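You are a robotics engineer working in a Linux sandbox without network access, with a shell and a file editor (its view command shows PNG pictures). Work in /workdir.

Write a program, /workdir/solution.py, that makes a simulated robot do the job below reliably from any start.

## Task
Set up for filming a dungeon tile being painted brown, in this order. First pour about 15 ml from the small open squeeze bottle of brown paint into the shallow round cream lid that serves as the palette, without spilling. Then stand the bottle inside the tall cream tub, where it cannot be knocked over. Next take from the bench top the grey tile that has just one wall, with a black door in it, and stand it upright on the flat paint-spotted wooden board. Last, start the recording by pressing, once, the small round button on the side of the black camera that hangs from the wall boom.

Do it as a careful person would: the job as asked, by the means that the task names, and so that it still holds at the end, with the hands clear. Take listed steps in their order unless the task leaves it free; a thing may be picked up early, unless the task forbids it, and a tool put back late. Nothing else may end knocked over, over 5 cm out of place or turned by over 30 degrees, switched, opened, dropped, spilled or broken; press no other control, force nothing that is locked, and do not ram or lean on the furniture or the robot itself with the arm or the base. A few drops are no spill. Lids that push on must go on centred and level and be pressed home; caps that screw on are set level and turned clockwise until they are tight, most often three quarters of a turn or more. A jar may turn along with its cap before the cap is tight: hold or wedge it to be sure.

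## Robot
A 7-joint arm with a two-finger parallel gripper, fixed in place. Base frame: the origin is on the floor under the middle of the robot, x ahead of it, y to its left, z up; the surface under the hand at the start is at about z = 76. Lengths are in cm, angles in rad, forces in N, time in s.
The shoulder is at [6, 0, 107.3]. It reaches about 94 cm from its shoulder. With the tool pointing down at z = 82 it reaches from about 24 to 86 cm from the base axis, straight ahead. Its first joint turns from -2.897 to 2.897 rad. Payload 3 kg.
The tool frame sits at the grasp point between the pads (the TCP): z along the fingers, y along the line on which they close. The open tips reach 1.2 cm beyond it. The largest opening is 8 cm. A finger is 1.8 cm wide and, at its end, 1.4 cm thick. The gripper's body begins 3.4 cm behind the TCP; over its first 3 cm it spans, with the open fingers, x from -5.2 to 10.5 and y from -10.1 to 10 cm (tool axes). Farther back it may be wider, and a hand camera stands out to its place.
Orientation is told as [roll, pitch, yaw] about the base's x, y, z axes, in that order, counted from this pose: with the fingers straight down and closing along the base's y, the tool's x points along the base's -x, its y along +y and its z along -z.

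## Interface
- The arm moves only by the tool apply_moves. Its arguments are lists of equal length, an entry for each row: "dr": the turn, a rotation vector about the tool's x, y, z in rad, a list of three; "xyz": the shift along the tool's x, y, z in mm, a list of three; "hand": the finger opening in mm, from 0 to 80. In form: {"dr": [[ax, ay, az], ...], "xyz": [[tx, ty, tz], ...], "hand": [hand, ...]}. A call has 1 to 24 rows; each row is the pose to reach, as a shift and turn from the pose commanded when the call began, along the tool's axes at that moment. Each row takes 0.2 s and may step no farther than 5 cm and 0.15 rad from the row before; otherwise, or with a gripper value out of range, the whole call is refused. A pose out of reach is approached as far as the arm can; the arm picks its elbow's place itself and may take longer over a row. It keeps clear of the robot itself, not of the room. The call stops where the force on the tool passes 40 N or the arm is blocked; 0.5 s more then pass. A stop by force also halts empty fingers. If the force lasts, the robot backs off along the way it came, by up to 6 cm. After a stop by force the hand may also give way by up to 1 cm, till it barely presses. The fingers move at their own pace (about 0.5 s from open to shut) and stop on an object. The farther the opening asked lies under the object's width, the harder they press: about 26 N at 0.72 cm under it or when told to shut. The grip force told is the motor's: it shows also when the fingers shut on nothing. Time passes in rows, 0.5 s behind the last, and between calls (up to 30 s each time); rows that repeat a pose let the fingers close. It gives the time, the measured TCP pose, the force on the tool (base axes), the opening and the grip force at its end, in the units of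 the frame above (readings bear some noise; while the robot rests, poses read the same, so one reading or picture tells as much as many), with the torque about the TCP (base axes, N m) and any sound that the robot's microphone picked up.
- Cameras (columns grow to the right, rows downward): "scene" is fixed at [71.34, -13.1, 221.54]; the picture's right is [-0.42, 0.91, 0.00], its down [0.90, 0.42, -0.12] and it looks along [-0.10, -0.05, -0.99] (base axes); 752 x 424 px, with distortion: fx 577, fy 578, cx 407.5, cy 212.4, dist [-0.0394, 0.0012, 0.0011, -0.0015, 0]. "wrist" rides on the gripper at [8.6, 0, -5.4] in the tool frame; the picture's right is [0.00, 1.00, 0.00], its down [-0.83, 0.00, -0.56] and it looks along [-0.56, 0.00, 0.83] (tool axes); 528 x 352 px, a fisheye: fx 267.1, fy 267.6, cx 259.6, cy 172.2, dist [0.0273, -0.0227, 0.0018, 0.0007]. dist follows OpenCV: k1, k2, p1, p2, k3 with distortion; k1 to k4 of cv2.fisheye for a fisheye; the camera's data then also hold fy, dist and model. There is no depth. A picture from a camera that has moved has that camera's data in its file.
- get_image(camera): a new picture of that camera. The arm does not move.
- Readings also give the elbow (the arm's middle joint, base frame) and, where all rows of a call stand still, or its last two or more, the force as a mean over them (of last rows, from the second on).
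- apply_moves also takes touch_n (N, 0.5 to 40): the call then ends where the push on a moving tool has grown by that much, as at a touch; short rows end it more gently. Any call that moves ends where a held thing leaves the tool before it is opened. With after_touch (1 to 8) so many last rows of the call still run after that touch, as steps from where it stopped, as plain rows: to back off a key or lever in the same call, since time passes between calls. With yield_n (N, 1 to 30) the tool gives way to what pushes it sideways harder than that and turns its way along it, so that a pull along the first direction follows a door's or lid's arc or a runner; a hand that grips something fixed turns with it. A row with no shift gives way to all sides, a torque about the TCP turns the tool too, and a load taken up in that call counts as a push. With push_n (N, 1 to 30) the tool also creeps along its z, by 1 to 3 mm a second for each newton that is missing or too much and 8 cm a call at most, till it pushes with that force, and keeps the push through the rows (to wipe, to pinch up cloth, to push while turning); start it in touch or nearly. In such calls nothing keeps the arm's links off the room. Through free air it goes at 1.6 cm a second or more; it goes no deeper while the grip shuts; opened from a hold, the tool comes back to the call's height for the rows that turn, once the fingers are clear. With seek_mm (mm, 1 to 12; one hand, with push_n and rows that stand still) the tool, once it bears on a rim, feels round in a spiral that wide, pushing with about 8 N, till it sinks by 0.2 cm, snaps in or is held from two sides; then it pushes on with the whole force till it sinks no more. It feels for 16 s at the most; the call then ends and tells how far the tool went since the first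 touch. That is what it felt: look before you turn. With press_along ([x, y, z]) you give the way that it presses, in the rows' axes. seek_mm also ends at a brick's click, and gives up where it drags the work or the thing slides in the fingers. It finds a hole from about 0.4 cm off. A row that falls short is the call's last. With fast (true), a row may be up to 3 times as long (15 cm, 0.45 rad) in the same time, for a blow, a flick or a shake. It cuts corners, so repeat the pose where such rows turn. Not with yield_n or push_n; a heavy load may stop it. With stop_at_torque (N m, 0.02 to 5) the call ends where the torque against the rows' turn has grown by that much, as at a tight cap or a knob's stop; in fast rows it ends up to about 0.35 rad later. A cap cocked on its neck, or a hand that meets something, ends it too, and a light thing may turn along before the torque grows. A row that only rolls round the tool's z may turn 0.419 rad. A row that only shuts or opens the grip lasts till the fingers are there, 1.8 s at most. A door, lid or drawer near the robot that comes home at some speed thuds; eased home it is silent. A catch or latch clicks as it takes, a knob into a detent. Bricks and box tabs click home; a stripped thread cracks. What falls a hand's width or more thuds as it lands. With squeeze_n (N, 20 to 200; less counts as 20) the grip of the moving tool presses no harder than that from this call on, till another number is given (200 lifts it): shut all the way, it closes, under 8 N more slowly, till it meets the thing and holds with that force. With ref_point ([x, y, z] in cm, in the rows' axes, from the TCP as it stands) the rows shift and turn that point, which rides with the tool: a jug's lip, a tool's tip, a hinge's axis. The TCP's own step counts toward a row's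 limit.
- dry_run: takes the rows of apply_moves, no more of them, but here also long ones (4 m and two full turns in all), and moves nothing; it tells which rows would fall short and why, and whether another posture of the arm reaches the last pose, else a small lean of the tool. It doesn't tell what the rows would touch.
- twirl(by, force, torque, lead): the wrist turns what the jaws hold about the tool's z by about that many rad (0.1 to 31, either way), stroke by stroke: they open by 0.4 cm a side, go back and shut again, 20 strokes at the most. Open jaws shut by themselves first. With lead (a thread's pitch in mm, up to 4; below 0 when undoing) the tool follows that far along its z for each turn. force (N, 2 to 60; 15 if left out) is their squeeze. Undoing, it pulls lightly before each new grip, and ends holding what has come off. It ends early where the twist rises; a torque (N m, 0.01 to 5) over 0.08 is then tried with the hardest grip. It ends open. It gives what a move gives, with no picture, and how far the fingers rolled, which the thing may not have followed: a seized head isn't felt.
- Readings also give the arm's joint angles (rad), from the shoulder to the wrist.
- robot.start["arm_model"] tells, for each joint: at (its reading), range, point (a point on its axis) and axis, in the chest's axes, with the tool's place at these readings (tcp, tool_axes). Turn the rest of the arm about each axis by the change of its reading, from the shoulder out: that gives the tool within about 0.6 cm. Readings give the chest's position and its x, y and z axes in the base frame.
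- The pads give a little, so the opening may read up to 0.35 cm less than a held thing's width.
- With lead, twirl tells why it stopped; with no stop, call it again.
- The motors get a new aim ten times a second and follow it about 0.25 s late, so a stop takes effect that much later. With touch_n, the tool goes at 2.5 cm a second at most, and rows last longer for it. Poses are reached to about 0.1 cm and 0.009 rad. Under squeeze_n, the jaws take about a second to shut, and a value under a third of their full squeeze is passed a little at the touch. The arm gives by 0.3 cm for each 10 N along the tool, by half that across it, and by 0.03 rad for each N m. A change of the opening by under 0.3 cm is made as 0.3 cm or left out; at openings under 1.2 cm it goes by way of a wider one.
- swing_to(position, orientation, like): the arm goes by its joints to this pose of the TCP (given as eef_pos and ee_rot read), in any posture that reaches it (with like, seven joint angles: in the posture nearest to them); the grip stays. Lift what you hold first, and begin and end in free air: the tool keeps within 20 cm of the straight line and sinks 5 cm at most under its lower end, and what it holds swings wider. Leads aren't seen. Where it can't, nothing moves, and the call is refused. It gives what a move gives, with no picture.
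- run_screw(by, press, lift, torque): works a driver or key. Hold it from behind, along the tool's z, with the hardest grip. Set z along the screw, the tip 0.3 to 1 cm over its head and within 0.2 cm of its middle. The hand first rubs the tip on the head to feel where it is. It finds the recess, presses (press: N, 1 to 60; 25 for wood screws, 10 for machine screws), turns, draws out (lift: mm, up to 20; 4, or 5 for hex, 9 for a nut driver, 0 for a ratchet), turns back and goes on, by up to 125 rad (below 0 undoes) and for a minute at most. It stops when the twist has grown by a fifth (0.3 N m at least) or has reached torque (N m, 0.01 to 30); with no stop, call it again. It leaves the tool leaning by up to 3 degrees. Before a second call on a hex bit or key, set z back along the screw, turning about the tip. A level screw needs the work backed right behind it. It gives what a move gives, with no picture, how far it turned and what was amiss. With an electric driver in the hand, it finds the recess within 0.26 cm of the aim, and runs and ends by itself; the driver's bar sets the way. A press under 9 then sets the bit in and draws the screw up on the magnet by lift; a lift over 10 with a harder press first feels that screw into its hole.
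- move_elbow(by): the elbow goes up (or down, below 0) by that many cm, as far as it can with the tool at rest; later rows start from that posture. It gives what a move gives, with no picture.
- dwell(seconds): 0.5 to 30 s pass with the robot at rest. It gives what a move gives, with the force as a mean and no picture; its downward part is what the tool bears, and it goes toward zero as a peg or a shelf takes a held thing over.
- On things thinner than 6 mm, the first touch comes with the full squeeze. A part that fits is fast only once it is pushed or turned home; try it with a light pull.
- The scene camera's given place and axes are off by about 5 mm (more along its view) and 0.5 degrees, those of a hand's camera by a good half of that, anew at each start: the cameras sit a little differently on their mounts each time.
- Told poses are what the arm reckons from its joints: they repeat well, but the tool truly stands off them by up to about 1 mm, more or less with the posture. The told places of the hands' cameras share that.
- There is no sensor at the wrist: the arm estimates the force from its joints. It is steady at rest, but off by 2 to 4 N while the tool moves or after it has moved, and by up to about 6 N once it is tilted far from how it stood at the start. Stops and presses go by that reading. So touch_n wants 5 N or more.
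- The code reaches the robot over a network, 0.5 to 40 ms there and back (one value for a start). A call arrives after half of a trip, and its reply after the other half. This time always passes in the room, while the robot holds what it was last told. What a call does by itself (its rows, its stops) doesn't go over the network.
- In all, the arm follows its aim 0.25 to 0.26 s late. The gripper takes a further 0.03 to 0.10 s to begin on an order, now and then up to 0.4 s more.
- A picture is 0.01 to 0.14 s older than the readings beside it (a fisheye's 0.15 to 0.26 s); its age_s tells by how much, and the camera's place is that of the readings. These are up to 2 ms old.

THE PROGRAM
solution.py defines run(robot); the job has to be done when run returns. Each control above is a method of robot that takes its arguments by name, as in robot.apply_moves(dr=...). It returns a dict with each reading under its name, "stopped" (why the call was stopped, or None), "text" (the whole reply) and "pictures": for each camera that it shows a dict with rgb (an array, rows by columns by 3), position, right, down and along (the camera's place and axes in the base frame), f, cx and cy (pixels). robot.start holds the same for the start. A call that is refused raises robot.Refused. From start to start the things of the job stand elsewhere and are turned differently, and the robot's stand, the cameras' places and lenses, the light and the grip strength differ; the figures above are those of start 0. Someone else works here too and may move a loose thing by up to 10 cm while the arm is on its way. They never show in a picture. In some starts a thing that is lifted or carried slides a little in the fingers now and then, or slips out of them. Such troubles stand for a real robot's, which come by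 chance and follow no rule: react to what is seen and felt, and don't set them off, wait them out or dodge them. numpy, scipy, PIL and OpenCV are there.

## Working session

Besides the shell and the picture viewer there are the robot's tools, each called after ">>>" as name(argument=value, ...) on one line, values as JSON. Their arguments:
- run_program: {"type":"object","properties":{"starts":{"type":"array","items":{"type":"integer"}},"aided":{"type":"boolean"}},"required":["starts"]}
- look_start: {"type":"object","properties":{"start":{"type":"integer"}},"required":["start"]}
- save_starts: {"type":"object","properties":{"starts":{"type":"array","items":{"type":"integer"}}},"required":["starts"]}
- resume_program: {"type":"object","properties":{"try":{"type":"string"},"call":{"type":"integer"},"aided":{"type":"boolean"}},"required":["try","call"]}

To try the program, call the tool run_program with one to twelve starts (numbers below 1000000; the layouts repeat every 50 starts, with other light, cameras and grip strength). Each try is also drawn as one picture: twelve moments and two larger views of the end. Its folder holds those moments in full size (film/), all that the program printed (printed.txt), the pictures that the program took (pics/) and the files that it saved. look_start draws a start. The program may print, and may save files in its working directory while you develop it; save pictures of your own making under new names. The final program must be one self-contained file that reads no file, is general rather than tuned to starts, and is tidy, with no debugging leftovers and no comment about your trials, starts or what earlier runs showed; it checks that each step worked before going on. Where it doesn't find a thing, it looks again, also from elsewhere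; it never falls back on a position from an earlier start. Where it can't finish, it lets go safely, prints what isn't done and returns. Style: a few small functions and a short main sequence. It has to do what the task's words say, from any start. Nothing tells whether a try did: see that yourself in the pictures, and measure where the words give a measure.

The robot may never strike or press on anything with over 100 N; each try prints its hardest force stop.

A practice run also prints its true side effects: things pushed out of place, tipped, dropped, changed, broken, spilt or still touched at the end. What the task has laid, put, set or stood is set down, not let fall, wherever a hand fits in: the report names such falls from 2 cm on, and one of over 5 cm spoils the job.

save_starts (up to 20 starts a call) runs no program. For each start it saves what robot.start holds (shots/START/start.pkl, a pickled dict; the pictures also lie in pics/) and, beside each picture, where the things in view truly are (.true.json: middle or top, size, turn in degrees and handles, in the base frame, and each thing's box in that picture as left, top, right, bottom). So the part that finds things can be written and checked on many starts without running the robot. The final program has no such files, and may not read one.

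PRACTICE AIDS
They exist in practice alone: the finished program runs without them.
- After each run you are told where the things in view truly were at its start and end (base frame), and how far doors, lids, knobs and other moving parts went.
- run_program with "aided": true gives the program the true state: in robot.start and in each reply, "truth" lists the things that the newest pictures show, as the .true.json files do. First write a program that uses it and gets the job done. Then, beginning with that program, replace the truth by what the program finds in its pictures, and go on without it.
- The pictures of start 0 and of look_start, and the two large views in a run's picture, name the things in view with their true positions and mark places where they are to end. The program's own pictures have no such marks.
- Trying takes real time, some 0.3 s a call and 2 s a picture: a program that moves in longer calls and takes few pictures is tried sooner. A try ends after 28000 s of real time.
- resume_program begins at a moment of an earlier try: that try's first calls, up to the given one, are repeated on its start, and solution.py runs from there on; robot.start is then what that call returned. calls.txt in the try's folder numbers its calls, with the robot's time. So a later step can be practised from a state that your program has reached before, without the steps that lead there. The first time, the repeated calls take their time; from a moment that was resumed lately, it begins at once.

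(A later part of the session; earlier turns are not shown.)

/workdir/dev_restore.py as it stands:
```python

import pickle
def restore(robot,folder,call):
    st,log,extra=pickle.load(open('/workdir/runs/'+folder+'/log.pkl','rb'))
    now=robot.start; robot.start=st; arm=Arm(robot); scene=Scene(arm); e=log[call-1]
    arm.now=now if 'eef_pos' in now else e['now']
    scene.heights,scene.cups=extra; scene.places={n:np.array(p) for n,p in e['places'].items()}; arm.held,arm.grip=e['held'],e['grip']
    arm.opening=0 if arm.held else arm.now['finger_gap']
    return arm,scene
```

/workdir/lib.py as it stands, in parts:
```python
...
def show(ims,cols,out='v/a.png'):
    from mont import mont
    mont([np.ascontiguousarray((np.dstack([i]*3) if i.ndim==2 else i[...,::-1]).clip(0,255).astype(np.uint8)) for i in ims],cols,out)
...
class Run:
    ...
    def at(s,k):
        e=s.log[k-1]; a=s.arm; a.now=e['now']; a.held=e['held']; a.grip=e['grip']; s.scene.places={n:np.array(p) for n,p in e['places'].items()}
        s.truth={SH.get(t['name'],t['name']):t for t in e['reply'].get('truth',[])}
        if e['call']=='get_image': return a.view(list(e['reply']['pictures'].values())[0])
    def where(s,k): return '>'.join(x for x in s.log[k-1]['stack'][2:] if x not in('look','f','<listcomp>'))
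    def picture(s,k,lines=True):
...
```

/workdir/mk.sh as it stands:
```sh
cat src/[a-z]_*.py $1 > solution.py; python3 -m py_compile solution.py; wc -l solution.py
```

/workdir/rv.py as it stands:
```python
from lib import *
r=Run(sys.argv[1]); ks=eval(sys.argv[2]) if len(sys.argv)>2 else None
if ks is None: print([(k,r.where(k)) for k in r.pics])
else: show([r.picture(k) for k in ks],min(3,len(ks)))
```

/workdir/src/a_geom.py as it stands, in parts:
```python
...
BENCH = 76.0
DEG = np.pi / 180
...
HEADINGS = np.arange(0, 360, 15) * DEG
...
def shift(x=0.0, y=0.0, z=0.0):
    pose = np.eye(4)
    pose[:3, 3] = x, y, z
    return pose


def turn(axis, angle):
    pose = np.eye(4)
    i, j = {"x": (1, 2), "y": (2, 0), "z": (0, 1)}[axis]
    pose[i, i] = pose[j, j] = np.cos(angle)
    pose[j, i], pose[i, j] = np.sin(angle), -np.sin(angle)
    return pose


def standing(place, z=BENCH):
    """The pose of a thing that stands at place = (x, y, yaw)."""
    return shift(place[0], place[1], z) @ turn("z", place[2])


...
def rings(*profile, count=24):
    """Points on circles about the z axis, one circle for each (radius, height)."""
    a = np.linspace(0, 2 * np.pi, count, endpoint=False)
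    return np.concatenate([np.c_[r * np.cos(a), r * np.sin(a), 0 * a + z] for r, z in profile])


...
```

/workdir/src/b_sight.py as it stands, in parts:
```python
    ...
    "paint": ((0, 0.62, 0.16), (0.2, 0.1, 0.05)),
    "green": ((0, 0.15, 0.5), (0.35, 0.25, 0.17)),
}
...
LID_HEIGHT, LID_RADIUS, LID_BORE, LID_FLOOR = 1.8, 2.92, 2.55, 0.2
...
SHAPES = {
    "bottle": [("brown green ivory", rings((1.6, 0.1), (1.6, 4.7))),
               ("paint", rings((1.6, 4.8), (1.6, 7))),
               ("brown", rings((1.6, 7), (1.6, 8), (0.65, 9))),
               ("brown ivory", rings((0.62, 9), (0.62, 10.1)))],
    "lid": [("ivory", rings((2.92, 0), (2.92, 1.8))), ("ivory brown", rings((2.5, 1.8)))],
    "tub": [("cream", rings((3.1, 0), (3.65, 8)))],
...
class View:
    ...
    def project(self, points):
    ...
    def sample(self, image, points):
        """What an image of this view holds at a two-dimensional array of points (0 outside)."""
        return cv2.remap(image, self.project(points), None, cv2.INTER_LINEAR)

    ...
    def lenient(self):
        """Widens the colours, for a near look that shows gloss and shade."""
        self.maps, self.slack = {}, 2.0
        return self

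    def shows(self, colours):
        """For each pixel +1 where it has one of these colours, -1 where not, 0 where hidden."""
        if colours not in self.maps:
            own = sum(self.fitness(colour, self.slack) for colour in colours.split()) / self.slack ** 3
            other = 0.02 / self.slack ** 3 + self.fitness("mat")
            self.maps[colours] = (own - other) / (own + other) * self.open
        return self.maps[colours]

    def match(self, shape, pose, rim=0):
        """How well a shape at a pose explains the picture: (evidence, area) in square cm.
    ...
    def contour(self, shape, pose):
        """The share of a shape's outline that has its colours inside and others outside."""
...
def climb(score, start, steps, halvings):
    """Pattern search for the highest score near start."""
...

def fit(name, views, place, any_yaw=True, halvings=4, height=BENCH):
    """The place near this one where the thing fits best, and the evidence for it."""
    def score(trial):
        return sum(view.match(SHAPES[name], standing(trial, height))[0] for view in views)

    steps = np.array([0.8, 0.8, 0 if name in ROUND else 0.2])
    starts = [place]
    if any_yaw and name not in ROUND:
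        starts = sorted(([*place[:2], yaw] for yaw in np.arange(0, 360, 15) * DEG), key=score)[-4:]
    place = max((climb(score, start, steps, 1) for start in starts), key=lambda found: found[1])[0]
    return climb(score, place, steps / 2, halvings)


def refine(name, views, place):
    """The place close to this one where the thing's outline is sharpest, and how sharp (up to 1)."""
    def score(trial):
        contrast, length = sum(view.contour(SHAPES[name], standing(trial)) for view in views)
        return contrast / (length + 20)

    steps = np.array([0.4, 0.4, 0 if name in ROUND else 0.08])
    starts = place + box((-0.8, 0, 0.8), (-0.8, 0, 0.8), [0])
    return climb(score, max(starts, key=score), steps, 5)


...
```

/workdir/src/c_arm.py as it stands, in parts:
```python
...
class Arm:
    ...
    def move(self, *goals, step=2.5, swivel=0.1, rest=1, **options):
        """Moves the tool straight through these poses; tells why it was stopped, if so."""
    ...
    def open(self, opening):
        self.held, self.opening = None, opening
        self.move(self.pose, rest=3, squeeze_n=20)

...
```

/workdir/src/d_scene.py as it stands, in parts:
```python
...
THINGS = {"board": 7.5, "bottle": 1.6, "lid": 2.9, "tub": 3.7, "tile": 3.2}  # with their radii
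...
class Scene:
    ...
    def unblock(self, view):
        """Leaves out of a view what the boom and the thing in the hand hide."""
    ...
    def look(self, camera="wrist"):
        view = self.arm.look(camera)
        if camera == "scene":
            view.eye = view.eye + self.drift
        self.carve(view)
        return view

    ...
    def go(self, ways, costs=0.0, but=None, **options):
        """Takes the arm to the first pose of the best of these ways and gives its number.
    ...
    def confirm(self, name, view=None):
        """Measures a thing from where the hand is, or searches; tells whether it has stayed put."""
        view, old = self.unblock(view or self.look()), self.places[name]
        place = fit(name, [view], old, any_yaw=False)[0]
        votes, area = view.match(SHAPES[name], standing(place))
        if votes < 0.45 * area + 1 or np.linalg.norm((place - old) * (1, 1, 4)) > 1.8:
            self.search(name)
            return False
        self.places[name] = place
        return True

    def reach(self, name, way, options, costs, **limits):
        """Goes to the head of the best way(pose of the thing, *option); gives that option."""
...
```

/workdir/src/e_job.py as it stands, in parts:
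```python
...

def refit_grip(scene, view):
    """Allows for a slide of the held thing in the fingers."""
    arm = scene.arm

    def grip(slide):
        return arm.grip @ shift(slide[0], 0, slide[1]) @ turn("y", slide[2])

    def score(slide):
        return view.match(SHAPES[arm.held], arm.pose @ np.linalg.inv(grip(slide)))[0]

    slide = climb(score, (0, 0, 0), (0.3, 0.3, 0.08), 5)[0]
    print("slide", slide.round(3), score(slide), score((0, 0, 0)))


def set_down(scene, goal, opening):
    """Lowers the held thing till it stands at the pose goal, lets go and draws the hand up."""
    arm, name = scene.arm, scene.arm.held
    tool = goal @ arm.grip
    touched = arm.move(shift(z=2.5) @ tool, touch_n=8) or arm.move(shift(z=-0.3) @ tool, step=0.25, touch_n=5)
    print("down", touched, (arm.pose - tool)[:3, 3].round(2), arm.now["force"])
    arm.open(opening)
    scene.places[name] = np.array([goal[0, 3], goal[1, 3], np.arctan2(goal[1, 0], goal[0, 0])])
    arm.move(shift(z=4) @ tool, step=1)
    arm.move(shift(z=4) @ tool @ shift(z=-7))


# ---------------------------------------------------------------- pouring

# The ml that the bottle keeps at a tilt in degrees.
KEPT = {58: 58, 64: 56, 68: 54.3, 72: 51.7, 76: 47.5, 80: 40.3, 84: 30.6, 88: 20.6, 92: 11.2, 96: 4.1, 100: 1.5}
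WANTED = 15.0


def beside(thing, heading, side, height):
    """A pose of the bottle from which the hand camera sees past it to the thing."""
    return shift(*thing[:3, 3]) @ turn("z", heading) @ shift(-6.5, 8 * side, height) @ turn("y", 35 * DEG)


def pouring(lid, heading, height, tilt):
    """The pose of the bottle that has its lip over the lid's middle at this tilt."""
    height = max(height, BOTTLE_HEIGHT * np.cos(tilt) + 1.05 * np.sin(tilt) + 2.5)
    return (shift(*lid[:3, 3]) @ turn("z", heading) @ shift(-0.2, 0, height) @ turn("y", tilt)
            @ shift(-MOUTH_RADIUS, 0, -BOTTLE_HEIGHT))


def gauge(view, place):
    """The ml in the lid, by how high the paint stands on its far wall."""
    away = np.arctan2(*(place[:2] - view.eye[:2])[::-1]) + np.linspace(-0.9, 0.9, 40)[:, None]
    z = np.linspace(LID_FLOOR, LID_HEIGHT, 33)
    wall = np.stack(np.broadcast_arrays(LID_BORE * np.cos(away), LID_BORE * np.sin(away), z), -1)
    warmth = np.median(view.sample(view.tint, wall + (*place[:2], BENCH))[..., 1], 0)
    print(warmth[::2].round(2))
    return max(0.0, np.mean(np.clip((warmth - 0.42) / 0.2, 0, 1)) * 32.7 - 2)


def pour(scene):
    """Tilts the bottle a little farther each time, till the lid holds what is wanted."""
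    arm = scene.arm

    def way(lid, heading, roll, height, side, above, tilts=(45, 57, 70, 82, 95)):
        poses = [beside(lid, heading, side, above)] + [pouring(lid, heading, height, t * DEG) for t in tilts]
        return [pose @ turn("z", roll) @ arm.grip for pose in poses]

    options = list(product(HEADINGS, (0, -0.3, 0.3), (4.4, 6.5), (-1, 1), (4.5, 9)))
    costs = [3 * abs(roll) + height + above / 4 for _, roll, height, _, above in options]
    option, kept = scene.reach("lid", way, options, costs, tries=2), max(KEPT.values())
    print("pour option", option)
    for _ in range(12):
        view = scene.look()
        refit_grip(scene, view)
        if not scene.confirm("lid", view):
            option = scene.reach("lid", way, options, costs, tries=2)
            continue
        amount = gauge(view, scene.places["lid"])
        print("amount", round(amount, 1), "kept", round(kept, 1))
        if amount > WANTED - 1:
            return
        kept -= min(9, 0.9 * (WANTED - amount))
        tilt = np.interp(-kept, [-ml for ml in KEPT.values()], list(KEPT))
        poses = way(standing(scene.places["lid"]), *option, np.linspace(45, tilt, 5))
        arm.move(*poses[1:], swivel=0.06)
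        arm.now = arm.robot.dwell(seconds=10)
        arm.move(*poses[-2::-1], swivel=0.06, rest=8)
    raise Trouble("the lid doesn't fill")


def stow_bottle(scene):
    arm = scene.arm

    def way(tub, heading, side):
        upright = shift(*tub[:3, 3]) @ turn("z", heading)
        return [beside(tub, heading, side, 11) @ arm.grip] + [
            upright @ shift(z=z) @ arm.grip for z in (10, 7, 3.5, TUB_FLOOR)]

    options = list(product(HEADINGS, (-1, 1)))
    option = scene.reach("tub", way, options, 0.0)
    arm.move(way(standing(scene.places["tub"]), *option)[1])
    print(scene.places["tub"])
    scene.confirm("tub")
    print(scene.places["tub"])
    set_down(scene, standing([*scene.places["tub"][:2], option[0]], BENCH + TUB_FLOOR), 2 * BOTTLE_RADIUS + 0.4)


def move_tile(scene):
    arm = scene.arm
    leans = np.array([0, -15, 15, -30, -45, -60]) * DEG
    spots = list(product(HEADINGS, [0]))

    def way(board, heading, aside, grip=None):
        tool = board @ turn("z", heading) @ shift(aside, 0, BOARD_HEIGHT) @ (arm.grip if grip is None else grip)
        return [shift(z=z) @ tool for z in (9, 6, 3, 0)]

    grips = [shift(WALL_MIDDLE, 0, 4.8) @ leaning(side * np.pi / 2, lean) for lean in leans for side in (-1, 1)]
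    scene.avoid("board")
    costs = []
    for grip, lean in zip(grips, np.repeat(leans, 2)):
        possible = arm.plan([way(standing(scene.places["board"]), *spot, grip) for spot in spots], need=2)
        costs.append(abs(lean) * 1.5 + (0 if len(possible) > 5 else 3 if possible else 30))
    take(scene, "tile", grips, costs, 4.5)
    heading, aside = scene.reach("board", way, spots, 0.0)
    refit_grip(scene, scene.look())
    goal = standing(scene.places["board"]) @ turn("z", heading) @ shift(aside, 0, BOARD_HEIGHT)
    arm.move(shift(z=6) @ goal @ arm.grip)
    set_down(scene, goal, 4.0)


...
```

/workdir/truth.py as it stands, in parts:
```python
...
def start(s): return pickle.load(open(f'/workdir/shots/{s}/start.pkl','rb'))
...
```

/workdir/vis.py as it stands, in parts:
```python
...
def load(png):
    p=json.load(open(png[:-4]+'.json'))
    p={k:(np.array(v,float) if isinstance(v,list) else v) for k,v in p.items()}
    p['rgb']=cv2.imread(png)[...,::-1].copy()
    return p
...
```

View /workdir/v/a.png

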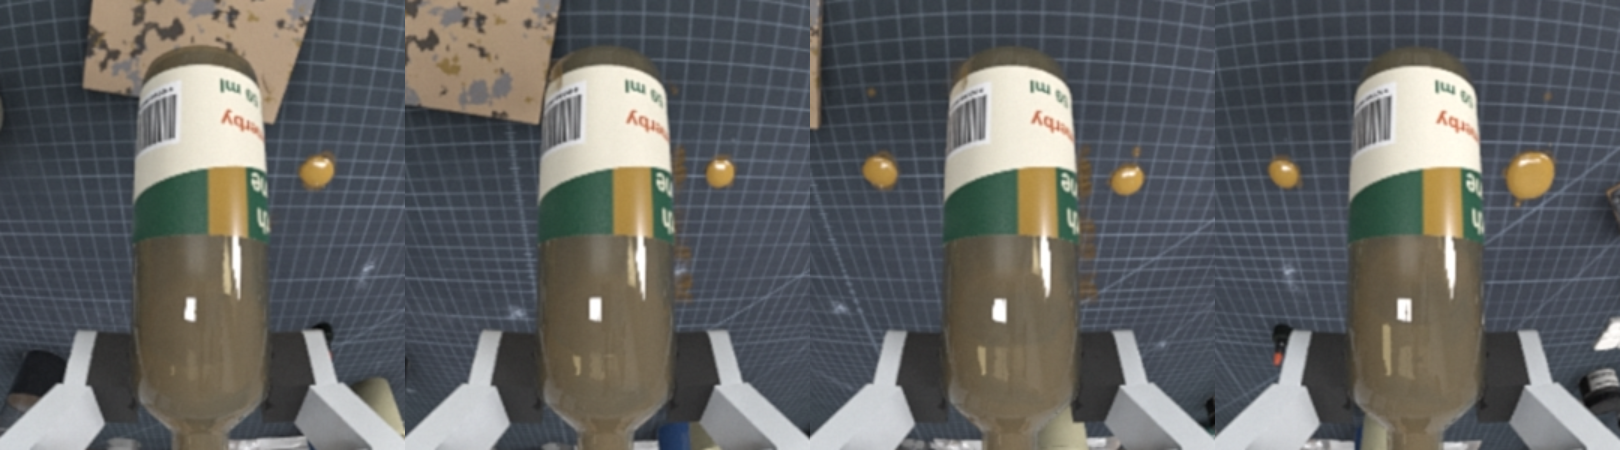

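```bash
cd /workdir && python3 - <<'E'
p='src/b_sight.py'; s=open(p).read()
s=s.replace('self.maps, self.slack = {}, 2.0','self.maps, self.slack = {}, 1.5')
s=s.replace('''    "green": (''','''    "wet": ((0.45, 1.15, 0.3), (0.3, 0.22, 0.12)),
    "green": (''')
s=s.replace('("ivory brown", rings((2.5, 1.8)))','("ivory brown wet", rings((2.5, 1.8)))')
s=s.replace('''def refine(name, views, place):''','''def refine(name, views, place, height=BENCH):''')
s=s.replace('''view.contour(SHAPES[name], standing(trial)) for''','''view.contour(SHAPES[name], standing(trial, height)) for''')
s=s.replace('''def fit(name, views, place, any_yaw=True, halvings=4, height=BENCH):''','''def fit(name, views, place, any_yaw=True, halvings=4):''')
s=s.replace('''view.match(SHAPES[name], standing(trial, height))[0]''','''view.match(SHAPES[name], standing(trial))[0]''')
open(p,'w').write(s)
p='src/d_scene.py'; s=open(p).read()
s=s.replace('''        view, old = self.unblock(view or self.look()), self.places[name]
        place = fit(name, [view], old, any_yaw=False)[0]
        votes, area = view.match(SHAPES[name], standing(place))
        if votes < 0.45 * area + 1 or np.linalg.norm((place - old) * (1, 1, 4)) > 1.8:
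''','''        view, old = self.unblock(view or self.look()).lenient(), self.places[name]
        place, sharpness = refine(name, [view], old)
        note("confirm", name, (place - old).round(2), round(sharpness, 2))
        if sharpness < 0.38 or np.linalg.norm((place - old) * (1, 1, 4)) > 1.8:
''')
open(p,'w').write(s)
p='src/e_job.py'; s=open(p).read()
a=s.index('def refit_grip'); b=s.index('def set_down')
s=s[:a]+'''def refit_grip(arm, view):
    """Allows for a slide of the held thing in the fingers."""
    def grip(slide):
        return arm.grip @ shift(slide[0], 0, slide[1]) @ turn("y", slide[2])

    def score(slide):
        contrast, length = view.contour(SHAPES[arm.held], arm.pose @ np.linalg.inv(grip(slide)))
        return contrast / (length + 20) - 0.03 * np.linalg.norm(np.multiply(slide, (1, 1, 10)))

    view.lenient()
    slide, sharpness = climb(score, (0, 0, 0), (0.3, 0.3, 0.06), 5)
    note("slide", slide.round(2), round(sharpness, 2))
    arm.grip = grip(slide)


'''+s[b:]
s=s.replace('print("down"','note("down"')
a=s.index('# The ml that the bottle keeps'); b=s.index('def beside')
s=s[:a]+'''WANTED = 15.0


'''+s[b:]
s=s.replace('shift(-0.2, 0, height)','shift(0.5, 0, height)')
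a=s.index('def gauge'); b=s.index('def stow_bottle')
s=s[:a]+'''def gauge(view, place):
    """The ml in the lid, by how high the paint stands on its far wall."""
    away = np.arctan2(*(place[:2] - view.eye[:2])[::-1]) + np.linspace(-0.9, 0.9, 40)[:, None]
    z = np.linspace(LID_FLOOR, LID_HEIGHT, 33)
    wall = np.stack(np.broadcast_arrays(LID_BORE * np.cos(away), LID_BORE * np.sin(away), z), -1)
    warmth = np.median(view.sample(view.tint, wall + (*place[:2], BENCH))[..., 1], 0)
    return max(0.0, np.mean(warmth > 0.85) * 32.7)


def pour(scene):
    """Pours in timed portions, and looks into the lid after each."""
    arm = scene.arm

    def way(lid, heading, roll, height, side, above):
        tilted = [pouring(lid, heading, height, tilt * DEG) @ turn("z", roll) for tilt in (45, 57, 70, 82, 95)]
        return [pose @ arm.grip for pose in [beside(lid, heading, side, above)] + tilted]

    options = list(product(HEADINGS, (0, -0.3, 0.3), (4.4, 6.5), (-1, 1), (4.5, 9)))
    costs = [3 * abs(roll) + height + above / 4 for _, roll, height, _, above in options]
    option = scene.reach("lid", way, options, costs, tries=2)
    note("pour option", np.round(option, 2))
    for seconds in (4, 4, 4, 4, 0):
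        view = scene.look()
        refit_grip(arm, view)
        if not scene.confirm("lid", view):
            option = scene.reach("lid", way, options, costs, tries=2)
            continue
        amount = gauge(view, scene.places["lid"])
        note("amount", round(amount, 1))
        if amount > WANTED + 3 or not seconds:
            return
        poses = way(standing(scene.places["lid"]), *option)
        arm.move(*poses[1:], swivel=0.12)
        arm.now = arm.robot.dwell(seconds=seconds)
        arm.move(*poses[-2:0:-1], swivel=0.12, rest=8)
        arm.move(poses[0], rest=6)


'''+s[b:]
s=s.replace('''    print(scene.places["tub"])
    scene.confirm("tub")
    print(scene.places["tub"])
''','''    view = scene.look()
    refit_grip(arm, view)
''')
s=s.replace('refit_grip(scene, scene.look())','refit_grip(arm, scene.look())')
s=s.replace('''    arm.move(shift(z=4) @ tool @ shift(z=-7))
''','''    arm.move(shift(z=4) @ tool @ shift(z=-7))
    scene.look()
''')
s=s.replace('print(','note(')
open(p,'w').write(s)
E
cat > src/a_note.py <<'E'


note = print
E
sh mk.sh dev_log.py
```

```text
1034 solution.py
```

>>> run_program(starts=[0,24], aided=true)

```text
start 0: the program ran to its end; ended at 23 s after 27 calls; force stops 0; side effects: none; picture: runs/018_start0/film.png
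truly, at the start (base frame, cm): earth stone paint bottle middle [70.2, -23.4, 81.1], turned -121.0 degrees; palette lid middle [52.2, -46.6, 76.9], turned -87.0 degrees; cream mixing tub middle [90.1, -10.1, 80.0], turned 88.0 degrees; single doorway tile middle [59.2, 9.1, 78.9], turned -145.0 degrees; drying board middle [45.8, -31.4, 76.3], turned -12.0 degrees; overhead camera record key middle [61.3, -46.1, 103.5], slid to -0.0 (shut 0.0, open 0.2)
truly, at the end (base frame, cm): earth stone paint bottle middle [70.2, -23.4, 81.1], turned -121.0 degrees; palette lid middle [52.2, -46.6, 76.9], turned -87.0 degrees; cream mixing tub middle [90.1, -10.1, 80.0], turned 88.0 degrees; single doorway tile middle [59.2, 9.1, 78.9], turned -145.0 degrees; drying board middle [45.8, -31.4, 76.3], turned -12.0 degrees
truly, parts that move: overhead camera record key slides from 0 (shut) to 2 (open) mm: -0 at the start, -0 to -0 on the way, -0 at the end; overhead camera turns from -35 (shut) to 35 (open) degrees: -35 at the start, -35 to -35 on the way, -35 at the end
Traceback (most recent call last):
  File "solution.py", line 1031, in run
    try: _run(rec)
         ~~~~^^^^^
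  File "solution.py", line 990, in run
    scene.survey()
    ~~~~~~~~~~~~^^
  File "solution.py", line 720, in survey
    raise Trouble("not found: " + ", ".join(sorted({"camera", *THINGS} - set(self.places))))
<run_path>.Trouble: not found: board, bottle, camera, lid, tile, tub
cpu 4 calls 27

start 24: the program ran to its end; ended at 22 s after 26 calls; force stops 0; side effects: none; picture: runs/018_start24/film.png
truly, at the start (base frame, cm): earth stone paint bottle middle [31.9, 56.2, 81.1], turned -120.0 degrees; palette lid middle [56.5, 41.5, 76.9], turned 133.0 degrees; cream mixing tub middle [73.0, 57.1, 80.0], turned 151.0 degrees; single doorway tile middle [51.6, 61.1, 78.9], turned -68.0 degrees; drying board middle [21.5, 42.9, 76.3], turned 13.0 degrees; overhead camera middle [55.6, 21.6, 102.7], turned to -35.0 degrees (shut -35.0, open 35.0)
truly, at the end (base frame, cm): earth stone paint bottle middle [31.9, 56.2, 81.1], turned -120.0 degrees; palette lid middle [56.5, 41.5, 76.9], turned 133.0 degrees; cream mixing tub middle [73.0, 57.1, 80.0], turned 151.0 degrees; single doorway tile middle [51.6, 61.1, 78.9], turned -68.0 degrees; drying board middle [21.5, 42.9, 76.3], turned 13.0 degrees; overhead camera middle [55.6, 21.6, 102.7], turned to -35.0 degrees (shut -35.0, open 35.0)
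truly, parts that move: overhead camera turns from -35 (shut) to 35 (open) degrees: -35 at the start, -35 to -35 on the way, -35 at the end; overhead camera record key slides from 0 (shut) to 2 (open) mm: -0 at the start, -0 to -0 on the way, -0 at the end
Traceback (most recent call last):
  File "solution.py", line 1031, in run
    try: _run(rec)
         ~~~~^^^^^
  File "solution.py", line 990, in run
    scene.survey()
    ~~~~~~~~~~~~^^
  File "solution.py", line 720, in survey
    raise Trouble("not found: " + ", ".join(sorted({"camera", *THINGS} - set(self.places))))
<run_path>.Trouble: not found: board, bottle, camera, lid, tile, tub
cpu 5 calls 26
```

```bash
cd /workdir && sed -i 's|other = 0.02 / self.slack \*\* 3 + self.fitness("mat")|other = 0.02 / self.slack ** 3 + (0 if colours == "mat" else self.fitness("mat"))|' src/b_sight.py && sh mk.sh dev_log.py
```

```text
1034 solution.py
```

>>> run_program(starts=[0,24], aided=true)

```text
start 0: the program ran to its end; ended at 157 s after 89 calls; force stops 0; side effects: cream tub was pushed out of place; cream tub is still touched; picture: runs/019_start0/film.png
truly, at the start (base frame, cm): earth stone paint bottle middle [70.2, -23.4, 81.1], turned -121.0 degrees; palette lid middle [52.2, -46.6, 76.9], turned -87.0 degrees; cream mixing tub middle [90.1, -10.1, 80.0], turned 88.0 degrees; single doorway tile middle [59.2, 9.1, 78.9], turned -145.0 degrees; drying board middle [45.8, -31.4, 76.3], turned -12.0 degrees; overhead camera record key middle [61.3, -46.1, 103.5], slid to -0.0 (shut 0.0, open 0.2)
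truly, at the end (base frame, cm): earth stone paint bottle middle [16.6, -28.3, 109.7], turned -78.0 degrees; palette lid middle [52.2, -46.6, 76.9], turned -87.0 degrees; cream mixing tub middle [15.0, -29.8, 109.4], turned 173.0 degrees; single doorway tile middle [59.2, 9.1, 78.9], turned -145.0 degrees; drying board middle [45.8, -31.4, 76.3], turned -12.0 degrees; overhead camera record key middle [61.3, -46.1, 103.5], slid to -0.0 (shut 0.0, open 0.2)
truly, parts that move: overhead camera record key slides from 0 (shut) to 2 (open) mm: -0 at the start, -0 to -0 on the way, -0 at the end; overhead camera turns from -35 (shut) to 35 (open) degrees: -35 at the start, -35 to -35 on the way, -35 at the end
 0.0
slide [0. 0. 0.] 0.6
confirm lid [-0.02  0.    0.  ] 0.88
amount 0.0
slide [-0.02  0.    0.  ] 0.56
confirm lid [0. 0. 0.] 0.87
amount 19.8
confirm tub [-0.38  0.1   0.  ] 0.75
slide [ 0.15 -0.11  0.  ] 0.17
down None [ 0.05 -0.03 -0.07] [0.0, 2.3, 2.9]
  TRUTH moved earth stone paint bottle [ 90.1 -10.1  91.1] [86.8 -6.7 90.9] tilt 0 call 49
  TRUTH moved cream mixing tub [ 90.1 -10.1  80. ] [86.8 -6.9 89.4] tilt 0 call 49
  TRUTH moved earth stone paint bottle [86.8 -6.7 90.9] [59.7  7.6 88.3] tilt 45 call 54
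  TRUTH moved cream mixing tub [86.8 -6.9 89.4] [57.9  6.3 88.2] tilt 40 call 54
confirm tile [-1.75  1.28  0.34] 0.16
  TRUTH moved earth stone paint bottle [59.7  7.6 88.3] [ 47.5   2.8 101. ] tilt 44 call 56
  TRUTH moved cream mixing tub [57.9  6.3 88.2] [ 45.7   1.7 100.8] tilt 39 call 56
  TRUTH moved earth stone paint bottle [ 47.6   2.8 101. ] [ 73.2  12.8 103.5] tilt 43 call 62
  TRUTH moved cream mixing tub [ 45.7   1.7 100.8] [ 75.3  13.5 103.3] tilt 39 call 62
  TRUTH moved earth stone paint bottle [ 73.2  12.8 103.5] [ 40.4   4.5 109.6] tilt 43 call 69
  TRUTH moved cream mixing tub [ 75.3  13.5 103.3] [ 38.3   3.8 109.4] tilt 38 call 69
  TRUTH moved earth stone paint bottle [ 40.5   4.5 109.6] [ 30.8 -18.9  87.4] tilt 74 call 72
  TRUTH moved cream mixing tub [ 38.3   3.8 109.4] [ 29.5 -17.3  88.3] tilt 69 call 72
confirm tile [-0.62 -0.35 -0.02] 0.0
  TRUTH moved earth stone paint bottle [ 30.8 -18.9  87.4] [ 26.8 -27.4 101.1] tilt 42 call 77
  TRUTH moved cream mixing tub [ 29.5 -17.3  88.3] [ 26.  -29.5 100.8] tilt 38 call 77
  TRUTH moved earth stone paint bottle [ 26.8 -27.4 101.1] [ 42.8  -7.5 103.5] tilt 42 call 81
  TRUTH moved cream mixing tub [ 26.  -29.5 100.8] [ 44.8  -6.6 103.2] tilt 37 call 81
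  TRUTH moved earth stone paint bottle [ 42.8  -7.5 103.5] [ 16.6 -28.3 109.7] tilt 41 call 88
  TRUTH moved cream mixing tub [ 44.8  -6.6 103.3] [ 15.  -29.8 109.4] tilt 37 call 88
Traceback (most recent call last):
  File "solution.py", line 794, in take
    grip, = scene.reach(name, way, [(grip,) for grip in grips], costs)
            ~~~~~~~~~~~^^^^^^^^^^^^^^^^^^^^^^^^^^^^^^^^^^^^^^^^^^^^^^^
  File "solution.py", line 778, in reach
    if self.confirm(name):
       ~~~~~~~~~~~~^^^^^^
  File "solution.py", line 768, in confirm
    self.search(name)
    ~~~~~~~~~~~^^^^^^
  File "solution.py", line 760, in search
    raise Trouble(f"the {name} isn't to be found")
<run_path>.Trouble: the tile isn't to be found
cpu 41 calls 89

start 24: the program ran to its end; ended at 83 s after 36 calls; force stops 0; side effects: earth stone is still touched; picture: runs/019_start24/film.png
truly, at the start (base frame, cm): earth stone paint bottle middle [31.9, 56.2, 81.1], turned -120.0 degrees; palette lid middle [56.5, 41.5, 76.9], turned 133.0 degrees; cream mixing tub middle [73.0, 57.1, 80.0], turned 151.0 degrees; single doorway tile middle [51.6, 61.1, 78.9], turned -68.0 degrees; drying board middle [21.5, 42.9, 76.3], turned 13.0 degrees; overhead camera middle [55.6, 21.6, 102.7], turned to -35.0 degrees (shut -35.0, open 35.0)
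truly, at the end (base frame, cm): earth stone paint bottle middle [49.5, 35.9, 84.9], turned -151.0 degrees; palette lid middle [56.5, 41.5, 76.9], turned 133.0 degrees; cream mixing tub middle [73.0, 57.1, 80.0], turned 151.0 degrees; single doorway tile middle [51.6, 61.1, 78.9], turned -68.0 degrees; drying board middle [21.5, 42.9, 76.3], turned 13.0 degrees; earth stone paint bottle cap middle [46.0, 53.0, 77.9], turned -45.0 degrees; overhead camera middle [55.6, 21.6, 102.7], turned to -35.0 degrees (shut -35.0, open 35.0); rinse water cup middle [71.1, 37.8, 81.0], turned -45.0 degrees; corner doorway tile middle [64.1, 22.8, 78.9], turned -155.0 degrees; fine paint brush middle [70.6, 12.6, 76.3], turned 131.0 degrees; used paper towel middle [59.1, 1.1, 76.4], its own corners [[62.9, 10.4, 76.9], [49.3, 0.5, 76.0], [55.4, -8.3, 76.4], [68.9, 1.6, 76.3]], 100% lying open; blue acrylic bottle middle [59.3, 76.8, 85.8], turned -62.0 degrees; blue acrylic bottle cap middle [59.3, 76.8, 96.5], turned -62.0 degrees; gold paint bottle middle [78.7, 68.6, 86.4], turned -9.0 degrees; clear mixing cup middle [86.4, 60.1, 83.8], turned -45.0 degrees; clear mixing cup middle [86.4, 60.1, 82.4], turned -45.0 degrees
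truly, parts that move: overhead camera turns from -35 (shut) to 35 (open) degrees: -35 at the start, -35 to -35 on the way, -35 at the end; overhead camera record key slides from 0 (shut) to 2 (open) mm: -0 at the start, -0 to -0 on the way, -0 at the end
confirm bottle [ 0.37 -0.02  0.  ] 0.75
confirm bottle [-0.07  0.05  0.  ] 0.61
  TRUTH moved clear mixing cup [86.4 60.1 83.8] [86.4 60.1 82.4] tilt 0 call 25
confirm lid [ 0.18 -0.02  0.  ] 0.83
pour option [1.83 0.   4.4  1.   4.5 ]
  TRUTH moved clear mixing cup [86.4 60.1 82.4] [86.4 60.1 83.8] tilt 0 call 26
  TRUTH moved clear mixing cup [86.4 60.1 83.8] [86.4 60.1 82.4] tilt 0 call 26
slide [-0.04 -0.32  0.05] 0.23
confirm lid [0.  0.1 0. ] 0.84
amount 0.0
  TRUTH moved clear mixing cup [86.4 60.1 82.4] [86.4 60.1 83.8] tilt 0 call 31
  TRUTH moved clear mixing cup [86.4 60.1 83.8] [86.4 60.1 82.4] tilt 0 call 31
slide [0. 0. 0.] 0.28
confirm lid [ 0.02 -0.05  0.  ] 0.85
amount 13.9
  TRUTH moved clear mixing cup [86.4 60.1 82.4] [86.4 60.1 83.8] tilt 0 call 36
  TRUTH moved clear mixing cup [86.4 60.1 83.8] [86.4 60.1 82.4] tilt 0 call 36
slide [ 0.02 -0.02  0.  ] 0.26
confirm lid [-0.02  0.02  0.  ] 0.85
amount 23.8
Traceback (most recent call last):
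  File "solution.py", line 996, in run
    stow_bottle(scene)
    ~~~~~~~~~~~^^^^^^^
  File "solution.py", line 903, in stow_bottle
    option = scene.reach("tub", way, options, 0.0)
  File "solution.py", line 777, in reach
    option = options[self.go(ways, costs, but=name, **limits)]
                     ~~~~~~~^^^^^^^^^^^^^^^^^^^^^^^^^^^^^^^^^
  File "solution.py", line 696, in go
    raise Trouble("no clear way for the arm")
<run_path>.Trouble: no clear way for the arm
cpu 29 calls 36
```

```bash
cd /workdir && export OMP_NUM_THREADS=1 OPENBLAS_NUM_THREADS=1; python3 rv.py 019_start0; python3 rv.py 019_start24; cat > t13.py <<'E'
from lib import *
r=Run('019_start0'); I=[r.picture(k) for k in r.pics if 30<k<50]
for k in range(41,50):
    e=r.log[k-1]; n=e['now']; print(k,e['call'],r.where(k),n['eef_pos'],n['finger_gap'],n['gripper_force'],n['force'])
r=Run('019_start24'); I+=[r.picture(k) for k in r.pics[-2:]]
show(I[-6:],3)
E
python3 t13.py
```

```text
[(2, 'survey'), (3, 'survey'), (5, 'survey'), (6, 'survey'), (10, 'survey'), (11, 'survey'), (16, 'take>reach>confirm'), (18, 'take>confirm'), (26, 'pour>reach>confirm'), (27, 'pour'), (32, 'pour'), (37, 'pour'), (41, 'stow_bottle>reach>confirm'), (43, 'stow_bottle'), (49, 'stow_bottle>set_down'), (54, 'move_tile>take>reach>confirm'), (56, 'move_tile>take>reach>confirm>search'), (57, 'move_tile>take>reach>confirm>search'), (62, 'move_tile>take>reach>confirm>search'), (63, 'move_tile>take>reach>confirm>search'), (69, 'move_tile>take>reach>confirm>search'), (70, 'move_tile>take>reach>confirm>search'), (72, 'move_tile>take>reach>confirm'), (77, 'move_tile>take>reach>confirm>search'), (78, 'move_tile>take>reach>confirm>search'), (81, 'move_tile>take>reach>confirm>search'), (82, 'move_tile>take>reach>confirm>search'), (88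, 'move_tile>take>reach>confirm>search'), (89, 'move_tile>take>reach>confirm>search')]
[(2, 'survey'), (3, 'survey'), (5, 'survey'), (6, 'survey'), (10, 'survey'), (11, 'survey'), (17, 'take>reach>confirm'), (19, 'take>confirm'), (25, 'pour>reach>confirm'), (26, 'pour'), (31, 'pour'), (36, 'pour')]
41 get_image stow_bottle>reach>confirm [83.29, -14.22, 93.55] 3.05 17.4 [0.9, -0.5, -1.6]
42 apply_moves stow_bottle>move [89.91, -9.93, 93.95] 3.05 17.2 [0.1, 1.2, -1.9]
43 get_image stow_bottle [89.91, -9.93, 93.95] 3.05 17.2 [0.1, 1.2, -1.9]
44 apply_moves stow_bottle>set_down>move [89.74, -9.78, 86.92] 3.05 17.2 [0.6, 1.8, -1.1]
45 apply_moves stow_bottle>set_down>move [89.83, -9.78, 84.31] 3.05 17.9 [0.0, 2.3, 2.9]
46 apply_moves stow_bottle>set_down>open>move [89.83, -9.76, 84.32] 3.42 0.1 [0.6, 2.7, -1.7]
47 apply_moves stow_bottle>set_down>move [89.77, -9.77, 88.15] 3.42 0.1 [1.1, 2.0, -2.4]
48 apply_moves stow_bottle>set_down>move [86.57, -6.55, 93.77] 3.42 0.1 [1.5, 1.8, -3.1]
49 get_image stow_bottle>set_down [86.57, -6.55, 93.77] 3.42 0.1 [1.5, 1.8, -3.1]
```

View /workdir/v/a.png

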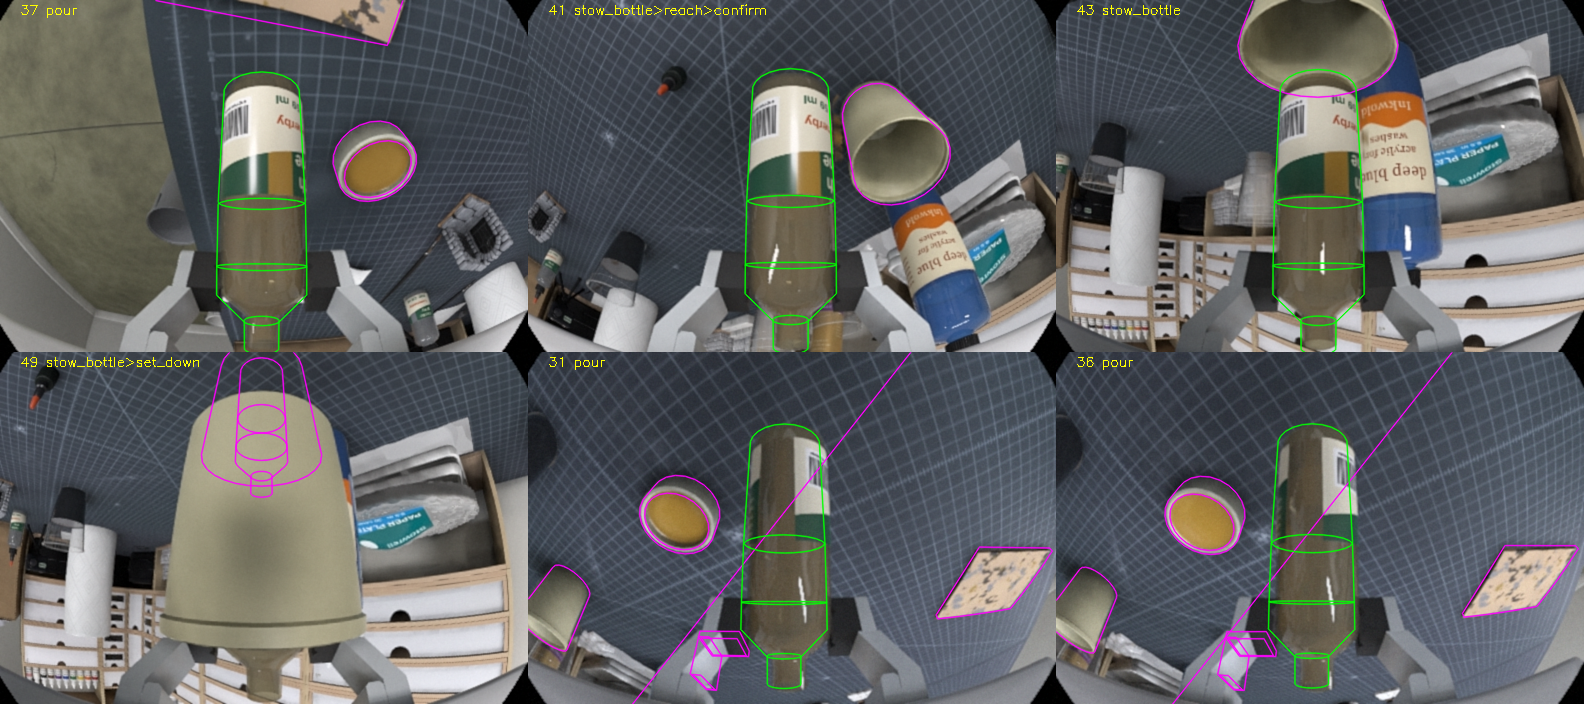

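```bash
cd /workdir && export OMP_NUM_THREADS=1 OPENBLAS_NUM_THREADS=1; cat >> lib.py <<'E'
def crop(v,p,half=45,k=4):
    u,w=v.project([*p[:2],77]).round().astype(int); im=np.pad(v.camera['rgb'],((half,half),(half,half),(0,0)))[w:w+2*half,u:u+2*half]
    return cv2.resize(im,None,fx=k,fy=k,interpolation=cv2.INTER_CUBIC)
def unroll(v,place):
    away=np.arctan2(*(place[:2]-v.eye[:2])[::-1])+np.linspace(-1.2,1.2,240)[:,None]
    z=np.linspace(2.8,-0.6,171)
    wall=np.stack(np.broadcast_arrays(LID_BORE*np.cos(away),LID_BORE*np.sin(away),z),-1)+(*place[:2],BENCH)
    im=v.sample(v.rgb,wall).transpose(1,0,2).copy()
    for h in (0.25,1.0,1.75): im[int(round((2.8-h)*50)),::20]=(255,0,255)
    return cv2.resize(im,(360,256))
E
cat > t17.py <<'E'
from lib import *
I=[];J=[]
for f,ks in eval(sys.argv[1]):
    r=Run(f)
    for k in ks:
        v=r.scene.unblock(r.at(k)).lenient(); p,q=refine('lid',[v],r.scene.places['lid'])
        I.append(np.r_[crop(v,p,50,3.6),unroll(v,p)])
show(I,len(I) if len(I)<6 else (len(I)+1)//2)
E
python3 t17.py "[('019_start0',[27,32,37]),('019_start24',[31,36])]"; grep -n "" runs/019_start0/calls.txt | sed -n 27,37p | cut -c1-100
```

```text
27:27 53.3 s get_image
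28:28 56.8 s apply_moves
29:29 61.3 s dwell
30:30 65.0 s apply_moves
31:31 67.5 s apply_moves
32:32 67.5 s get_image
33:33 71.0 s apply_moves
34:34 75.5 s dwell
35:35 79.2 s apply_moves
36:36 81.7 s apply_moves
37:37 81.7 s get_image
```

View /workdir/v/a.png

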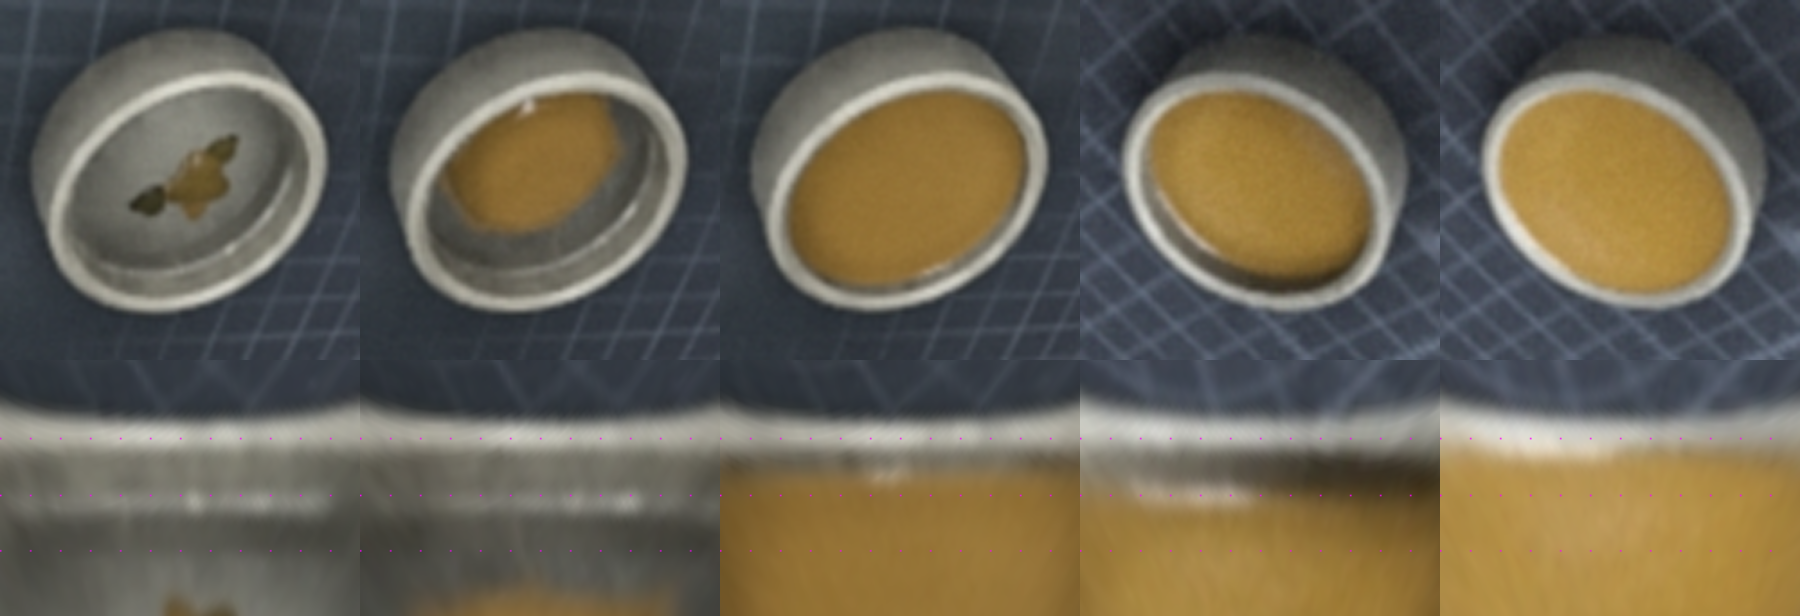

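```bash
cd /workdir && cat > ex11.py <<'E'
import pickle,glob
def run(robot):
    t=robot.start['time_s']; p=robot.start.get('eef_pos')
    folder,call=open('/workdir/which.txt').read().split()
    arm,scene=restore(robot,folder,int(call))
    lid=scene.places['lid']
    def way(x,y,h): return [pouring(standing([x,y,0]),h,9,t*DEG)@arm.grip for t in (45,70,95,110,125)]
    options=[(lid[0]+d*np.cos(a),lid[1]+d*np.sin(a),h) for d in (14,22) for a in HEADINGS[::3] for h in HEADINGS[::2]]
    ok=lambda x,y: scene.heights[int(x)+115-4:int(x)+115+5,int(y)+115-4:int(y)+115+5].max()<2 and np.hypot(x,y)>45 and all(np.hypot(x-p[0],y-p[1])>THINGS.get(n,0)+6 for n,p in scene.places.items() if n!='camera')
    options=[o for o in options if ok(*o[:2])]
    o=options[scene.go([way(*o) for o in options])]
    arm.move(*way(*o))
    for _ in range(3): robot.dwell(seconds=25)
E
echo "019_start0 27" > which.txt; sh mk.sh "dev_restore.py ex11.py"
```

```text
1020 solution.py
```

>>> resume_program(try="019_start0", call=27)

```text
start 0: the program ran to its end; ended at 139 s after 7 calls; force stops 0; side effects: spilled 44 ml or g; earth stone is still touched; something was spilt; picture: runs/020_start0/film.png
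truly, at the start (base frame, cm): earth stone paint bottle middle [70.2, -23.4, 81.1], turned -121.0 degrees; palette lid middle [52.2, -46.6, 76.9], turned -87.0 degrees; cream mixing tub middle [90.1, -10.1, 80.0], turned 88.0 degrees; single doorway tile middle [59.2, 9.1, 78.9], turned -145.0 degrees; drying board middle [45.8, -31.4, 76.3], turned -12.0 degrees; overhead camera record key middle [61.3, -46.1, 103.5], slid to -0.0 (shut 0.0, open 0.2)
truly, at the end (base frame, cm): earth stone paint bottle middle [40.0, -43.4, 88.1], turned -165.0 degrees; palette lid middle [52.2, -46.6, 76.9], turned -87.0 degrees; cream mixing tub middle [90.1, -10.1, 80.0], turned 88.0 degrees; single doorway tile middle [59.2, 9.1, 78.9], turned -145.0 degrees; drying board middle [45.8, -31.4, 76.3], turned -12.0 degrees; used paper towel middle [47.5, -66.0, 76.4], its own corners [[56.8, -62.1, 76.9], [40.2, -59.5, 76.0], [38.3, -70.1, 76.4], [54.8, -72.6, 76.3]], 100% lying open; overhead camera middle [59.6, -49.0, 102.7], turned to -35.0 degrees (shut -35.0, open 35.0); corner doorway tile middle [66.5, -54.2, 78.9], turned 160.0 degrees; fine paint brush middle [63.8, -66.0, 76.3], turned 86.0 degrees; castle grey paint bottle cap middle [69.5, -74.5, 87.5], turned -150.0 degrees; castle grey paint bottle middle [69.5, -74.5, 81.2], turned -150.0 degrees; rinse water cup middle [82.0, -48.6, 81.0], turned -90.0 degrees
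truly, parts that move: overhead camera record key slides from 0 (shut) to 2 (open) mm: -0 at the start, -0 to -0 on the way, -0 at the end; overhead camera turns from -35 (shut) to 35 (open) degrees: -35 at the start, -35 to -35 on the way, -35 at the end
```

```bash
cd /workdir && python3 - <<'E'
s=open('ex11.py').read()
s=s.replace("""    folder,call=open('/workdir/which.txt').read().split()
""","""    C=[(abs(e['reply']['time_s']-t),f,k+1) for f in open('/workdir/which.txt').read().split() for k,e in enumerate(pickle.load(open('/workdir/runs/'+f+'/log.pkl','rb'))[1]) if e['call']=='get_image']
    _,folder,call=min(C); print(min(C))
""")
open('ex11.py','w').write(s)
E
echo "019_start0 019_start24" > which.txt; sh mk.sh "dev_restore.py ex11.py"
```

```text
1021 solution.py
```

>>> resume_program(try="019_start0", call=32)

```text
start 0: the program crashed; ended at 68 s after 0 calls; force stops 0; side effects: earth stone is still touched; picture: runs/021_start0/film.png
truly, at the start (base frame, cm): earth stone paint bottle middle [70.2, -23.4, 81.1], turned -121.0 degrees; palette lid middle [52.2, -46.6, 76.9], turned -87.0 degrees; cream mixing tub middle [90.1, -10.1, 80.0], turned 88.0 degrees; single doorway tile middle [59.2, 9.1, 78.9], turned -145.0 degrees; drying board middle [45.8, -31.4, 76.3], turned -12.0 degrees; overhead camera record key middle [61.3, -46.1, 103.5], slid to -0.0 (shut 0.0, open 0.2)
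truly, at the end (base frame, cm): earth stone paint bottle middle [44.2, -43.1, 84.5], turned 124.0 degrees; palette lid middle [52.2, -46.6, 76.9], turned -87.0 degrees; cream mixing tub middle [90.1, -10.1, 80.0], turned 88.0 degrees; single doorway tile middle [59.2, 9.1, 78.9], turned -145.0 degrees; drying board middle [45.8, -31.4, 76.3], turned -12.0 degrees; overhead camera middle [59.6, -49.0, 102.7], turned to -35.0 degrees (shut -35.0, open 35.0); used paper towel middle [47.5, -66.0, 76.4], its own corners [[56.8, -62.1, 76.9], [40.2, -59.5, 76.0], [38.3, -70.1, 76.4], [54.8, -72.6, 76.3]], 100% lying open; corner doorway tile middle [66.5, -54.2, 78.9], turned 160.0 degrees; fine paint brush middle [63.8, -66.0, 76.3], turned 86.0 degrees; rinse water cup middle [82.0, -48.6, 81.0], turned -90.0 degrees; castle grey paint bottle cap middle [69.5, -74.5, 87.5], turned -150.0 degrees; castle grey paint bottle middle [69.5, -74.5, 81.2], turned -150.0 degrees; earth stone paint bottle cap middle [75.0, -20.0, 77.9], turned -90.0 degrees
truly, parts that move: overhead camera record key slides from 0 (shut) to 2 (open) mm: -0 at the start, -0 to -0 on the way, -0 at the end; overhead camera turns from -35 (shut) to 35 (open) degrees: -35 at the start, -35 to -35 on the way, -35 at the end
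Traceback (most recent call last):
  File "solution.py", line 1011, in run
    C=[(abs(e['reply']['time_s']-t),f,k+1) for f in open('/workdir/which.txt').read().split() for k,e in enumerate(pickle.load(open('/workdir/runs/'+f+'/log.pkl','rb'))[1]) if e['call']=='get_image']
            ~~~~~~~~~~^^^^^^^^^^
KeyError: 'time_s'
```

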